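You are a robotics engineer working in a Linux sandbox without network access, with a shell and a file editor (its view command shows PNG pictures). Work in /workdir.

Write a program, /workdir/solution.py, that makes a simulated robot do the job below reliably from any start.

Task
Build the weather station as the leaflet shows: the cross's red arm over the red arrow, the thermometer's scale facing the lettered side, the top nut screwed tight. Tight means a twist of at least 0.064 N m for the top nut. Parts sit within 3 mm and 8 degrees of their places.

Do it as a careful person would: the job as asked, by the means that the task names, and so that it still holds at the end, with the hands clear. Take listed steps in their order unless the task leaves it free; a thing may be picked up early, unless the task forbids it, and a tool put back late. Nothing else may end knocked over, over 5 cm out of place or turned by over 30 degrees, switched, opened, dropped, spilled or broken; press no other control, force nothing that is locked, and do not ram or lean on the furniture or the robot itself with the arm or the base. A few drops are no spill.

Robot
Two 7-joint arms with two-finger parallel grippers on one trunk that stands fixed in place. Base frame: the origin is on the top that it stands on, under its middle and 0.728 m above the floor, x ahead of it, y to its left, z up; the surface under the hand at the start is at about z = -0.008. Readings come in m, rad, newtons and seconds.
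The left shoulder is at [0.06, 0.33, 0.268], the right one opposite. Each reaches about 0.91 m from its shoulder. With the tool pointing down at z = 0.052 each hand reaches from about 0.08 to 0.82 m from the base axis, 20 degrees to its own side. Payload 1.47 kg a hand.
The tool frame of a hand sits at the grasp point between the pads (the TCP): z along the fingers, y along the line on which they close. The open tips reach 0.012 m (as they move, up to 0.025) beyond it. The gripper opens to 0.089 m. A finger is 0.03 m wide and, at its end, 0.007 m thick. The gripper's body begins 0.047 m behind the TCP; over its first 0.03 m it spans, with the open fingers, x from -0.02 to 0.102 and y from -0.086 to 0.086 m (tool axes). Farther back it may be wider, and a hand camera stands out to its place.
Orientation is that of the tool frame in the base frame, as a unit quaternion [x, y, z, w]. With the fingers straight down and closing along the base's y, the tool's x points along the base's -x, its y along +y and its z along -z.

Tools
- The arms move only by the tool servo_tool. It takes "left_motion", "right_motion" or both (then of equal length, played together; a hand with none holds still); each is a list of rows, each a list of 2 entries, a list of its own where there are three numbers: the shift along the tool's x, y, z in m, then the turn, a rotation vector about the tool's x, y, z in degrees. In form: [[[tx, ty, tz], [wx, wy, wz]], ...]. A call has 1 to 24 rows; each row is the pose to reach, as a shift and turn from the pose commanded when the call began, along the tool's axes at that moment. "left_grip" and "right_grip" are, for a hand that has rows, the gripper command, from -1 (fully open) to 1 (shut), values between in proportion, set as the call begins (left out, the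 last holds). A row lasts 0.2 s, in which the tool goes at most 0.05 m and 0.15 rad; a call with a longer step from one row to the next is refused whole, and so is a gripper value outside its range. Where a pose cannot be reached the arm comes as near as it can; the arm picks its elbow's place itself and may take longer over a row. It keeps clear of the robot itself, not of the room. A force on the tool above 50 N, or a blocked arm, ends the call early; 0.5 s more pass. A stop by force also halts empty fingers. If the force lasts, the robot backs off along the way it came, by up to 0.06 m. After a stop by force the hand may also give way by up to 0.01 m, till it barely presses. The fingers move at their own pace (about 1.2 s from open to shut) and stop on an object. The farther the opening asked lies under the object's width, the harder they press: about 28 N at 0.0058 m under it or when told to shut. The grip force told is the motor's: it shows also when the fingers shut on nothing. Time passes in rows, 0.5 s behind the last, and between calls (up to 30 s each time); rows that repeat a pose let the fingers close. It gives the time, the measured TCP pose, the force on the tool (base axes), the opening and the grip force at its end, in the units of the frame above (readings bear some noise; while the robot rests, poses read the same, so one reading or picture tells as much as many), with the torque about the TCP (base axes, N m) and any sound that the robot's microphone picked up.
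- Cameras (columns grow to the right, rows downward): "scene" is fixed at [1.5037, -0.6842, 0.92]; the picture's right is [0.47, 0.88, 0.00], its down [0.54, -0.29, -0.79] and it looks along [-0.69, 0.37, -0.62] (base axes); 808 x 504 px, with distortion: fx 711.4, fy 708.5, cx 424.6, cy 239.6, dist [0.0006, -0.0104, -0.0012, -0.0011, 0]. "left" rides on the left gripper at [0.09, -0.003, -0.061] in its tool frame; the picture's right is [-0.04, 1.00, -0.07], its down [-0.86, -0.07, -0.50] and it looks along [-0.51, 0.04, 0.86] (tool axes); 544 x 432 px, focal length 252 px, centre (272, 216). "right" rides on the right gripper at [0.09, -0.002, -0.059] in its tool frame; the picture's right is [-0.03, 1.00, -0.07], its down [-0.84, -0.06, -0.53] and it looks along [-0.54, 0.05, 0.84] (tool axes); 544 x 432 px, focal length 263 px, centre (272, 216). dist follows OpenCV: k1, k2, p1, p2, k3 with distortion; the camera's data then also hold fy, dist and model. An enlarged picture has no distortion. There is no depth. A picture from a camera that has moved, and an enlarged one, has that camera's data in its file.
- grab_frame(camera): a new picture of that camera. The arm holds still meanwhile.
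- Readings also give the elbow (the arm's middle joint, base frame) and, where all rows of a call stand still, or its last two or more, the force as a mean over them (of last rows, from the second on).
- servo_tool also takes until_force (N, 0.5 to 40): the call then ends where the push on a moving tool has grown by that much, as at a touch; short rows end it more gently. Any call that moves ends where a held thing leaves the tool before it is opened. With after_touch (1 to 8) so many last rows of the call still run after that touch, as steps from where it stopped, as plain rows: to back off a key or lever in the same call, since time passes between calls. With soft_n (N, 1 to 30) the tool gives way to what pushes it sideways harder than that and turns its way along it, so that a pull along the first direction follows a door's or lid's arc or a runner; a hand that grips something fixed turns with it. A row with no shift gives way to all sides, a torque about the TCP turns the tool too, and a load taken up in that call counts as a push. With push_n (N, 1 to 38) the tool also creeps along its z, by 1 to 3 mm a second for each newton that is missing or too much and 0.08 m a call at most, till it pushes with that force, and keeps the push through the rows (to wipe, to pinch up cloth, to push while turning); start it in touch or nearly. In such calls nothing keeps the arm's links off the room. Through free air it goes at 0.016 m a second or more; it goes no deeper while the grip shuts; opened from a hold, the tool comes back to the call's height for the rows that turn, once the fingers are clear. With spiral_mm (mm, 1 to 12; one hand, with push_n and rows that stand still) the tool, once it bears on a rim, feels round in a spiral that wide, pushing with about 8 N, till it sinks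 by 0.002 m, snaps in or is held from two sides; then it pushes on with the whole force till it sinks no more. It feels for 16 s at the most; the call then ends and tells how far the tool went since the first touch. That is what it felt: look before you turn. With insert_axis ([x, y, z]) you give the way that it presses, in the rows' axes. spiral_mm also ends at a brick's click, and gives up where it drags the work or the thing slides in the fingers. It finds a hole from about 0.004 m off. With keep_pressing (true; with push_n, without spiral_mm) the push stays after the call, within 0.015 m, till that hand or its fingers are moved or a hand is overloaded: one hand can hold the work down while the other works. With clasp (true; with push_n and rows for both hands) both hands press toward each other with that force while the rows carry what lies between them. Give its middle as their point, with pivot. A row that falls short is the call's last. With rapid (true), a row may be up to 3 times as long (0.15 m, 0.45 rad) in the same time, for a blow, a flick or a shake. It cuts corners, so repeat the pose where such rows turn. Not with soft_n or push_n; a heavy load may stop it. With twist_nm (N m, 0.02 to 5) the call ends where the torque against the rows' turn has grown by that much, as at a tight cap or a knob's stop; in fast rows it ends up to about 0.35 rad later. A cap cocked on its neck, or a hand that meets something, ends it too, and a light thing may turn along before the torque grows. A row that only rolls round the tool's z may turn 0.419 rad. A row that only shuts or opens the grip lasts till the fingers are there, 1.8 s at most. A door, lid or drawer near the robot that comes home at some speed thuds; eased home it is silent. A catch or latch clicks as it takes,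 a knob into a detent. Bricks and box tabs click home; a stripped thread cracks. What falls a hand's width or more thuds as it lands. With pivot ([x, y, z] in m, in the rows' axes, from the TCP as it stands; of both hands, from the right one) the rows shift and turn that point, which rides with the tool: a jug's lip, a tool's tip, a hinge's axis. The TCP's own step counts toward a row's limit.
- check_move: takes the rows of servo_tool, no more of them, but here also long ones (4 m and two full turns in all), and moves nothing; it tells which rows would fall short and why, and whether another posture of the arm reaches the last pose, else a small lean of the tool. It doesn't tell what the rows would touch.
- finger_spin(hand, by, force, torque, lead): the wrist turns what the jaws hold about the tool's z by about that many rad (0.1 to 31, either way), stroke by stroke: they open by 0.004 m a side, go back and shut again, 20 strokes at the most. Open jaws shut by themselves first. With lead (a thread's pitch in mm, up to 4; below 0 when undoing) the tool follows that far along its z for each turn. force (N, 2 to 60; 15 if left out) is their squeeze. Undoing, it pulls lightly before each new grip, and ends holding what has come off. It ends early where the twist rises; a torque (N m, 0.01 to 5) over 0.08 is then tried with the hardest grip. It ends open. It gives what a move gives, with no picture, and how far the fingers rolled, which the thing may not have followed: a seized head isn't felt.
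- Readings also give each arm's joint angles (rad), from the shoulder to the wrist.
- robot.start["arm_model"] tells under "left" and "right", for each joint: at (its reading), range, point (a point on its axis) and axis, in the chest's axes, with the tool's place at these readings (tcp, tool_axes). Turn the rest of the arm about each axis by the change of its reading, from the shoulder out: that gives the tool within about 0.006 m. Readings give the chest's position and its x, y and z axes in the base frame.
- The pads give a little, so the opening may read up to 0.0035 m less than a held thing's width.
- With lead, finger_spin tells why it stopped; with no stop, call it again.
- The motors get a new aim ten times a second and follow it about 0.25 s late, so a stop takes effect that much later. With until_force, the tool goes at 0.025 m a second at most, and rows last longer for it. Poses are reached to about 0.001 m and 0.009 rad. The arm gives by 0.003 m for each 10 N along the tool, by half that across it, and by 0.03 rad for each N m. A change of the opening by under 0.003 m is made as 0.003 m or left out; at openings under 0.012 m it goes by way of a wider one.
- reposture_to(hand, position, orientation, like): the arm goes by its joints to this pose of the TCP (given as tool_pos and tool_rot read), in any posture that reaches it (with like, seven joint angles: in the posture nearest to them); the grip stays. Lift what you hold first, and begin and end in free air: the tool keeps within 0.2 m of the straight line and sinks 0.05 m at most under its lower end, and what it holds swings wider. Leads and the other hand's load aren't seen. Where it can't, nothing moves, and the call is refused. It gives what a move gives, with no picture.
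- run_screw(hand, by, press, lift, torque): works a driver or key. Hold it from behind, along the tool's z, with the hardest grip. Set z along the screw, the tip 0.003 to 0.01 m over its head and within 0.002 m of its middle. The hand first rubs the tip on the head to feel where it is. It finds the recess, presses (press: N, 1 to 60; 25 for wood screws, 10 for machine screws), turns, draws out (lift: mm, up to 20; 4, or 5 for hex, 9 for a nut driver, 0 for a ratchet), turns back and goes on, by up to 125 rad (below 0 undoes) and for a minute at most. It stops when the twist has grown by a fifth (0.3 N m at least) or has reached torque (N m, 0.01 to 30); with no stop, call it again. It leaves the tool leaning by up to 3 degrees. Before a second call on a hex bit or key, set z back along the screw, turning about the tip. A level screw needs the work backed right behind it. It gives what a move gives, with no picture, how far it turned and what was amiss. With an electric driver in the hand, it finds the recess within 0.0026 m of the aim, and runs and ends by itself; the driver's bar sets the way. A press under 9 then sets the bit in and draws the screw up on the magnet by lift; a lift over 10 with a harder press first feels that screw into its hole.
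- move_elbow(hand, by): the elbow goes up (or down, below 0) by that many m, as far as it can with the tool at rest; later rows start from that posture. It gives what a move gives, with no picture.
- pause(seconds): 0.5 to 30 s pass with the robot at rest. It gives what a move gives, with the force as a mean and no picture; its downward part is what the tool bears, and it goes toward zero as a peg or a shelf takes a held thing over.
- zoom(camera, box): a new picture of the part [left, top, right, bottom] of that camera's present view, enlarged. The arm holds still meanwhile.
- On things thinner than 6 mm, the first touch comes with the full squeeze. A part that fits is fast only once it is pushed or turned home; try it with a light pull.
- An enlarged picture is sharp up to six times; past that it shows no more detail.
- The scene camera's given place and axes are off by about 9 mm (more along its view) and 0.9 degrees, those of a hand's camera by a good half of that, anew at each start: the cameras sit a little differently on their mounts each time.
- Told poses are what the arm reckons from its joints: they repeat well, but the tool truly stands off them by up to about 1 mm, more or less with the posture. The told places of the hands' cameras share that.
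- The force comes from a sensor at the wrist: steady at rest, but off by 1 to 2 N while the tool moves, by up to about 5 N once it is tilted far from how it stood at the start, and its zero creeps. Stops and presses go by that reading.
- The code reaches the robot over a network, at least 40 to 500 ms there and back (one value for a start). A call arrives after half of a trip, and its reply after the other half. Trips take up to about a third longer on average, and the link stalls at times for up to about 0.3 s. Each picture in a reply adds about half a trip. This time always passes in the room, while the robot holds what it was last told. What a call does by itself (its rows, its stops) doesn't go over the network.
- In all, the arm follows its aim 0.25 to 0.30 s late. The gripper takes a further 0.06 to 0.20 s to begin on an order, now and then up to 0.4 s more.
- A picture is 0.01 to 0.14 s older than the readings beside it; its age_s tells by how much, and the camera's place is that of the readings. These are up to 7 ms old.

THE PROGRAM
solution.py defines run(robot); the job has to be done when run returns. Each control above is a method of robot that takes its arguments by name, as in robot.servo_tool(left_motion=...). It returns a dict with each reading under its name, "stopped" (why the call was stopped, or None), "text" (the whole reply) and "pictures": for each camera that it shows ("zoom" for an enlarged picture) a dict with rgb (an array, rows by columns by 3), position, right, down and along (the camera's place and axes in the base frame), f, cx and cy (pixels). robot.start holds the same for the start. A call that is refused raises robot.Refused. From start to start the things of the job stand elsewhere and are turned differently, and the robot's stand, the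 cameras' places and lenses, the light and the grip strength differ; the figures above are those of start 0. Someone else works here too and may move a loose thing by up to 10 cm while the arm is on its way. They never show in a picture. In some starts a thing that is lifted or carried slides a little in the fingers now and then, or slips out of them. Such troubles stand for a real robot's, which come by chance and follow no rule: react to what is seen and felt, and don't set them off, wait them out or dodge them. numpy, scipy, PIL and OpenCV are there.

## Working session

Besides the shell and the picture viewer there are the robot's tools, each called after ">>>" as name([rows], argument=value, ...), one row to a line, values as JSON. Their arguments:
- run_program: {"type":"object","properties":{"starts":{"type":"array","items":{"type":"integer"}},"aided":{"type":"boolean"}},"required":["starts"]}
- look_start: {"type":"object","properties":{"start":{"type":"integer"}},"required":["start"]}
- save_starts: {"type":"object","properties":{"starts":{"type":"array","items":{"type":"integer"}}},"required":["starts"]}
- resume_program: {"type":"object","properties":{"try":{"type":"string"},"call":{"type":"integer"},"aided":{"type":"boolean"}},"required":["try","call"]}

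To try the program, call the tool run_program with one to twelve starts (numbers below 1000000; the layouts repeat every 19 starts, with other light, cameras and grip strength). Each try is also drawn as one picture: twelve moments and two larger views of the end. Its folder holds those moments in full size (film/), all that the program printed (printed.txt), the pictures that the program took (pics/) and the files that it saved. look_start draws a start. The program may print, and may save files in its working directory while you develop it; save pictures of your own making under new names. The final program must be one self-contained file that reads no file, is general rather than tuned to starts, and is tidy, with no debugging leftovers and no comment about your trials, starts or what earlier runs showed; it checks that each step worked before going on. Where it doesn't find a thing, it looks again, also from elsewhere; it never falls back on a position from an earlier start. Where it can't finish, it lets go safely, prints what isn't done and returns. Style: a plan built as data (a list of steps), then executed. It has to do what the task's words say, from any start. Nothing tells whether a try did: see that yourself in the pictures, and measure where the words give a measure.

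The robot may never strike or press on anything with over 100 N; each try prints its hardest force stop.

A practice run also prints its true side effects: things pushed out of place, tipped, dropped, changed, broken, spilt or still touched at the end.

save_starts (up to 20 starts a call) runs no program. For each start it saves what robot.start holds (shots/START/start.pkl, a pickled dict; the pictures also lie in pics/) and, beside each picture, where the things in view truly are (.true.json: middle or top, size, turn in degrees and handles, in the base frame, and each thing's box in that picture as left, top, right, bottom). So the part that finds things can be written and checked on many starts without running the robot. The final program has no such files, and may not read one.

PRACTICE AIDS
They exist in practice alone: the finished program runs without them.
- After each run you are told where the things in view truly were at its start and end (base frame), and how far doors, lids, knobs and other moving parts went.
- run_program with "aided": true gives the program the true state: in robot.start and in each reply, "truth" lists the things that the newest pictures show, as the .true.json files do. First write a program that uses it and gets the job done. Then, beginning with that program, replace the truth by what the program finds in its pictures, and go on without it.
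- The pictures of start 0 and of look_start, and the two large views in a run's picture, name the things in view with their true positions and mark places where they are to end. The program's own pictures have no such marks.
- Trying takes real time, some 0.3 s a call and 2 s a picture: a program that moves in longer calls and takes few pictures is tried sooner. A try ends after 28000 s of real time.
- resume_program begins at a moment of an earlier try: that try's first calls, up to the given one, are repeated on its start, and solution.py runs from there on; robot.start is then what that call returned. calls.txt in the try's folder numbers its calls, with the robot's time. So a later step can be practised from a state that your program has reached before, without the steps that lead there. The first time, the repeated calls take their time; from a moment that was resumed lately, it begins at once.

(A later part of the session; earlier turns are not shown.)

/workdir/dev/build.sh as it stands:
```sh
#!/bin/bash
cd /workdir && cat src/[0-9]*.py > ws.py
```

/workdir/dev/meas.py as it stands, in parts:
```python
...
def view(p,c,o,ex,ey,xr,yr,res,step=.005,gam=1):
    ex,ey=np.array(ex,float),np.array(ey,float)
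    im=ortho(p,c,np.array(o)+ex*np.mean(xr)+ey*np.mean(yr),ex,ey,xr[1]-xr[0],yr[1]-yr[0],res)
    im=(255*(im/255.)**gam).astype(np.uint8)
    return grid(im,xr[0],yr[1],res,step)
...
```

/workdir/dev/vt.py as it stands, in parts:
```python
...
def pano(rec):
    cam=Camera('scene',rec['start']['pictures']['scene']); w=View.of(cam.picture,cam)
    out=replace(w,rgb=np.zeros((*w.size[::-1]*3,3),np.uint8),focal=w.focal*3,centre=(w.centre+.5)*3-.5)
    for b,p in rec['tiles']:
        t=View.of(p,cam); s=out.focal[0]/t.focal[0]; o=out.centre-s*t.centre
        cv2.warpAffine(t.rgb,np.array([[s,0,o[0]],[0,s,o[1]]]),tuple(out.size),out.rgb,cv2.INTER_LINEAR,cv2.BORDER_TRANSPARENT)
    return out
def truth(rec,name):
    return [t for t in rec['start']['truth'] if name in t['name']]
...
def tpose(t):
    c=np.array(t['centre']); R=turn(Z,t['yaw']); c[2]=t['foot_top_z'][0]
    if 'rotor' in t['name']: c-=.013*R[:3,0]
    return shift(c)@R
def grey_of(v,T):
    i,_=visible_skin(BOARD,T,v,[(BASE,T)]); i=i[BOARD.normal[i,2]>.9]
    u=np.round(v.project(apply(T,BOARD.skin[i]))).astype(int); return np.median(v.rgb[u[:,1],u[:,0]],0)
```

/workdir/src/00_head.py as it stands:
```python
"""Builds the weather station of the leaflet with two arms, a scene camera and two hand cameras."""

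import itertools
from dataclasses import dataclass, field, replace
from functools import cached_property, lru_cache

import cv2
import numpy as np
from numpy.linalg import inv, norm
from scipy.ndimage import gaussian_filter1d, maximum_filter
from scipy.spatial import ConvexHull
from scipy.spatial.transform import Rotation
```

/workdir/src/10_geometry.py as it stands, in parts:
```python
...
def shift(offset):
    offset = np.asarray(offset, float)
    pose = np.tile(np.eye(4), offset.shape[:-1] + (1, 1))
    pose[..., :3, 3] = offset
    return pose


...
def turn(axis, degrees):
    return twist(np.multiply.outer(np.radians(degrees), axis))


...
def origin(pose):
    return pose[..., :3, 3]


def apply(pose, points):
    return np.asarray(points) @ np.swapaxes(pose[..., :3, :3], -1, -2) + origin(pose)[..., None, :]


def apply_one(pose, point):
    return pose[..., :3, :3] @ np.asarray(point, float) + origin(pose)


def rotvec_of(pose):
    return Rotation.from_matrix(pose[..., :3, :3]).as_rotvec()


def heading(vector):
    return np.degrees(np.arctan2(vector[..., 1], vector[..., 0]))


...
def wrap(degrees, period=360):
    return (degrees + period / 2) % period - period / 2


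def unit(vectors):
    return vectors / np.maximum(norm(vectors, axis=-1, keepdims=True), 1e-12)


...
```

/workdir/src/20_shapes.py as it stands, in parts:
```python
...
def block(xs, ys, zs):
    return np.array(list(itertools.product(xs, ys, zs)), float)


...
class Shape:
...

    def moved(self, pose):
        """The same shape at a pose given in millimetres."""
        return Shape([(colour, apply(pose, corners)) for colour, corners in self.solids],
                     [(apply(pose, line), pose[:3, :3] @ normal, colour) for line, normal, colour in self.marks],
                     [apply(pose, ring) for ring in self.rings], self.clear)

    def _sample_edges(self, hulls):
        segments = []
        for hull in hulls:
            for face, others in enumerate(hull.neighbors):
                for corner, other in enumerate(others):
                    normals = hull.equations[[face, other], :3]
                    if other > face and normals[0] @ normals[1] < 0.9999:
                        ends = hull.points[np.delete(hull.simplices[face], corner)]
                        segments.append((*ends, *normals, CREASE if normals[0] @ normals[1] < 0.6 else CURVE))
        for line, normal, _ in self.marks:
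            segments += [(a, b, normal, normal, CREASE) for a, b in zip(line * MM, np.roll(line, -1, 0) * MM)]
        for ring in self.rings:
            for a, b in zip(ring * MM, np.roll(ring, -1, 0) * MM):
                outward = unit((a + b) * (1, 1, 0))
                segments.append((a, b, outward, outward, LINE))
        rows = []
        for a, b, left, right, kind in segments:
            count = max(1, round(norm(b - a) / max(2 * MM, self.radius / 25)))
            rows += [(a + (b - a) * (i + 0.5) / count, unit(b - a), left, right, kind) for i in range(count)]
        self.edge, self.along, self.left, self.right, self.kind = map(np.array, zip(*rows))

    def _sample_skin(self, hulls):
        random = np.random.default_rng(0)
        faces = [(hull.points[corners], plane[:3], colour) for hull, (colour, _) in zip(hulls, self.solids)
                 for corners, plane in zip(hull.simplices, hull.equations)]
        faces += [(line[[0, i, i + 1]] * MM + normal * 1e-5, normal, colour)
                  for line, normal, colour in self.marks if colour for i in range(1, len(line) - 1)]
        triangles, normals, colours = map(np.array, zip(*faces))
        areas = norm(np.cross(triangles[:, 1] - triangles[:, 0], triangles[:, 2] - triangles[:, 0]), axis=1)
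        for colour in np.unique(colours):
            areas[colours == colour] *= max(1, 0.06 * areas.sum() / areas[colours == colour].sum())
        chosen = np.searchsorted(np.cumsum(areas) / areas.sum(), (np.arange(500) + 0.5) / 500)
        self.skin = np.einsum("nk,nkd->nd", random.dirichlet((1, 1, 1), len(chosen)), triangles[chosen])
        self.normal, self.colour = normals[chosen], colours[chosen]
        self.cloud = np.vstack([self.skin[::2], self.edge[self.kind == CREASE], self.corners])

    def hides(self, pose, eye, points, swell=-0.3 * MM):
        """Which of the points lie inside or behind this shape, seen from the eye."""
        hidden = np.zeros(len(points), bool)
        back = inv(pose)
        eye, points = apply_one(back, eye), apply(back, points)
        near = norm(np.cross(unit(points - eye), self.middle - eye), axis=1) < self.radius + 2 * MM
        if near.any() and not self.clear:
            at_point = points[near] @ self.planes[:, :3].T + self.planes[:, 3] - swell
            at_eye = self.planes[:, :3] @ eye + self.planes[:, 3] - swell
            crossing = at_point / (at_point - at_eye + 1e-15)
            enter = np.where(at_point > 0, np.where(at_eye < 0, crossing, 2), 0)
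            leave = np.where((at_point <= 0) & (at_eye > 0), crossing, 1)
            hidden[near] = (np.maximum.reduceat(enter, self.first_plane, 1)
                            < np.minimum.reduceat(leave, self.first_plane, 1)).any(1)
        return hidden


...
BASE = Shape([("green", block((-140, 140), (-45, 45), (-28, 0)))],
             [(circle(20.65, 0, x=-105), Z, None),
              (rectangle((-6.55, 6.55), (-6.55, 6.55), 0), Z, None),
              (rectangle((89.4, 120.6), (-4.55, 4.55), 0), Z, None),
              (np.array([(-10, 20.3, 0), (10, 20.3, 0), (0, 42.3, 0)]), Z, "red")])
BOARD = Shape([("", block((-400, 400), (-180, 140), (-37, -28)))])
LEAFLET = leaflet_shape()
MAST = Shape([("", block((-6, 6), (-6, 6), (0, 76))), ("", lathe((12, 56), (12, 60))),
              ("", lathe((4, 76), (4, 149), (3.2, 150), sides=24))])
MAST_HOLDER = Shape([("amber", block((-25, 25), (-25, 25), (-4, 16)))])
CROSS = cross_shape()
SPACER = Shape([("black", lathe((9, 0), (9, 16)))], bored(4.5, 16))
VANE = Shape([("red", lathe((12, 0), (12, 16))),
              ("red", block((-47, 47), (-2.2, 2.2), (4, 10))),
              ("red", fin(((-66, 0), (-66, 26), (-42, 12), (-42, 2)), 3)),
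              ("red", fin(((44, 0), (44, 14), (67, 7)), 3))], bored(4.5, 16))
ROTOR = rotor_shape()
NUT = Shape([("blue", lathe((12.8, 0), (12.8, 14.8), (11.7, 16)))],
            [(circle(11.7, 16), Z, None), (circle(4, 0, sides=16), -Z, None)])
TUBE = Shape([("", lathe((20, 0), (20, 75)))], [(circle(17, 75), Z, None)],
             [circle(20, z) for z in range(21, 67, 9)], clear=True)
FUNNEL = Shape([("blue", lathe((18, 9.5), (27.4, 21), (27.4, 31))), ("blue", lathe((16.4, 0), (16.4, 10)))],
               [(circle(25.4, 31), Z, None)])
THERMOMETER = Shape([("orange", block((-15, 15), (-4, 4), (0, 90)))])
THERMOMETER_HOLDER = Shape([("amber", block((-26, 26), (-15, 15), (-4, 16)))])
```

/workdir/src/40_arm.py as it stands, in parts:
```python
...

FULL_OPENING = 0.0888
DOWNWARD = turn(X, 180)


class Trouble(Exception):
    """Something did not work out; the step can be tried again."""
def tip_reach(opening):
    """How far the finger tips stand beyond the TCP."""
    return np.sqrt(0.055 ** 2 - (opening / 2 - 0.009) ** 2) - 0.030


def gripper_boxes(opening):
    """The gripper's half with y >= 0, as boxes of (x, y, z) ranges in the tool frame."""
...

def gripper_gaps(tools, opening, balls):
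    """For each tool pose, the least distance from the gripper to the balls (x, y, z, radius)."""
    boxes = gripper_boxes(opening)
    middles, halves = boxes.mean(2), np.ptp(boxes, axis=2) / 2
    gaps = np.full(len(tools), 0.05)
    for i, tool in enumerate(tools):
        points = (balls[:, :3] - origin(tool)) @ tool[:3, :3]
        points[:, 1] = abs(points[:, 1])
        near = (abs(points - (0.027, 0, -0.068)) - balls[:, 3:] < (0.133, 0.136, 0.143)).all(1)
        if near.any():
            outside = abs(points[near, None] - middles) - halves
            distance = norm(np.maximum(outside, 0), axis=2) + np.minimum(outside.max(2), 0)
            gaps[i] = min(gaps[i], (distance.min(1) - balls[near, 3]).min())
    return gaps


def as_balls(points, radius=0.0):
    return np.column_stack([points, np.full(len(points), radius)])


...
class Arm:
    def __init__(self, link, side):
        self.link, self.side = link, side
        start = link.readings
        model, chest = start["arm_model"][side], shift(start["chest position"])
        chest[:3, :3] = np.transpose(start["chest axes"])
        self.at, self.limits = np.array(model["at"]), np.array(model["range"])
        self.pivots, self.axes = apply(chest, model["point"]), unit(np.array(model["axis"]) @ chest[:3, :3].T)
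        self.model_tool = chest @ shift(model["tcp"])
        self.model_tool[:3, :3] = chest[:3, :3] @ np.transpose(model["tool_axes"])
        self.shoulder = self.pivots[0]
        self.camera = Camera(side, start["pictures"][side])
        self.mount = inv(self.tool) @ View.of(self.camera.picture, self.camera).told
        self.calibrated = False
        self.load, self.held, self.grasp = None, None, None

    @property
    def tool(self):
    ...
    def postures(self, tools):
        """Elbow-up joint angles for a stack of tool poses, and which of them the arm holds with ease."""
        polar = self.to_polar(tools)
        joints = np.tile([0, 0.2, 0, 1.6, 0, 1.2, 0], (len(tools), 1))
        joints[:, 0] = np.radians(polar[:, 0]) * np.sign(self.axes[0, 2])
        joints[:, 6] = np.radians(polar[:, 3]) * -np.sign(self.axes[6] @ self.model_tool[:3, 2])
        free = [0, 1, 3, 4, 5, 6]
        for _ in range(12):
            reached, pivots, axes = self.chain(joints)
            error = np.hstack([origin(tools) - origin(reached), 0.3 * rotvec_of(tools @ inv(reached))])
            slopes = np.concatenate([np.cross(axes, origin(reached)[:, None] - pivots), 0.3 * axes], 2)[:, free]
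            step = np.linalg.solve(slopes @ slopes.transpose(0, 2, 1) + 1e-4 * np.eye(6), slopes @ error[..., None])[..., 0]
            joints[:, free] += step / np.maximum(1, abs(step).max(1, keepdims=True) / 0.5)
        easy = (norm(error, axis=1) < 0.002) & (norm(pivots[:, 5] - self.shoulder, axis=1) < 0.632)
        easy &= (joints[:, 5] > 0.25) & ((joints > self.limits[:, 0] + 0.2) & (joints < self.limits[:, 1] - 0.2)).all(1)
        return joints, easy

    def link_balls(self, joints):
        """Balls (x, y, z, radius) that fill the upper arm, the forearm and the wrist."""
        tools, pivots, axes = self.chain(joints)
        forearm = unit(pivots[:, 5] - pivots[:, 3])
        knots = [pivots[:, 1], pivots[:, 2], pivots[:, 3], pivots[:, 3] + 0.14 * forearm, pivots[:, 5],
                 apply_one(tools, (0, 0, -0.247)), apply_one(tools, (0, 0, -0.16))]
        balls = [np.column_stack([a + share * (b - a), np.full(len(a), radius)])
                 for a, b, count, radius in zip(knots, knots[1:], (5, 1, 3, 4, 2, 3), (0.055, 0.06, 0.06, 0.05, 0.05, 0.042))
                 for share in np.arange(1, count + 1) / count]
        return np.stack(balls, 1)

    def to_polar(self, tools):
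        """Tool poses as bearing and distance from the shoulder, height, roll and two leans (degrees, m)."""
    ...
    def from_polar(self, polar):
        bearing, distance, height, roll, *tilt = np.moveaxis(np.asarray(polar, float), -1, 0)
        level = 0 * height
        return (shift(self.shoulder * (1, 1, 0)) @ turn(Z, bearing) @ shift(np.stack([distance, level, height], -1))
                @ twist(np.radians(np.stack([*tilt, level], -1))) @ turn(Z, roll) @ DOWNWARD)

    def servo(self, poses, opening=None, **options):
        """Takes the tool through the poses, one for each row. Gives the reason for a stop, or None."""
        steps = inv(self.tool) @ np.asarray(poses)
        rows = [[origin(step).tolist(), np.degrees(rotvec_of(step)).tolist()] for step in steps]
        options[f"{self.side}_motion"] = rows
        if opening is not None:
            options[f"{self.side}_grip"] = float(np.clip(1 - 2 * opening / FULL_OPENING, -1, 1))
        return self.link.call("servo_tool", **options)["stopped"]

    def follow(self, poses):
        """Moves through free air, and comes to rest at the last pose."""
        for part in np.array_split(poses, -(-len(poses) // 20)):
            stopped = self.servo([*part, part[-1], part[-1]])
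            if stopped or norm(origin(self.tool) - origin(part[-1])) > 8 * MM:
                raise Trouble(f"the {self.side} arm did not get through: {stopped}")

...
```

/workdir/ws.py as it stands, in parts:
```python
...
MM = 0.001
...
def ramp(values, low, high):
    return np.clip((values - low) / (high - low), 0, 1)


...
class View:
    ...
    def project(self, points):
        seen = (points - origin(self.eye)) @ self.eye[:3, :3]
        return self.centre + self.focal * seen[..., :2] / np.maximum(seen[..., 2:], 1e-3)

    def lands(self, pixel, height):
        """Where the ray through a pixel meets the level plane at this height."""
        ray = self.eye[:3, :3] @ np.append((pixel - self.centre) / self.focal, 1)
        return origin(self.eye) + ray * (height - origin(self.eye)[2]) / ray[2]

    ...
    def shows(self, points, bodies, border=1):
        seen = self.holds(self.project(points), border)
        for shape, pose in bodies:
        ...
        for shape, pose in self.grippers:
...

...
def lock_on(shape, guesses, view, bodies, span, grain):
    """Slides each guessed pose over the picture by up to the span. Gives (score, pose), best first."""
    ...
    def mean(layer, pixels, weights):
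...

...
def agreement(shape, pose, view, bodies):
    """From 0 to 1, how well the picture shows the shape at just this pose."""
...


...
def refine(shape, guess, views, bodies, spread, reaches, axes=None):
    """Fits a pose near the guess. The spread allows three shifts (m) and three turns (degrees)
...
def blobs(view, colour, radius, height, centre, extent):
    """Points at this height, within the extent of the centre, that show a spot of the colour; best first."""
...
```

View /workdir/dev/v.png

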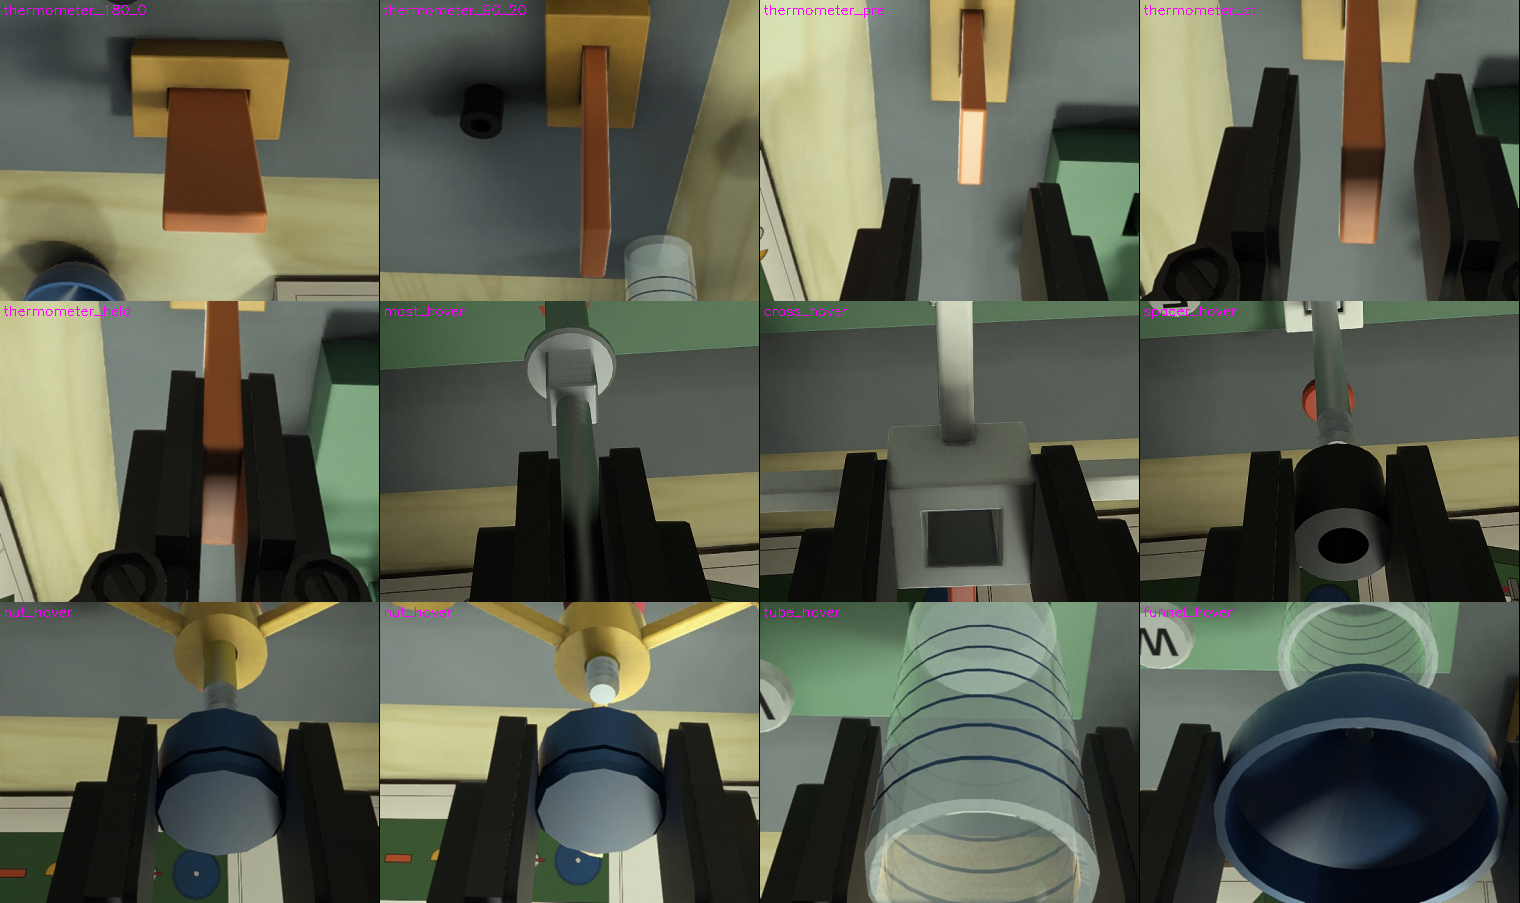

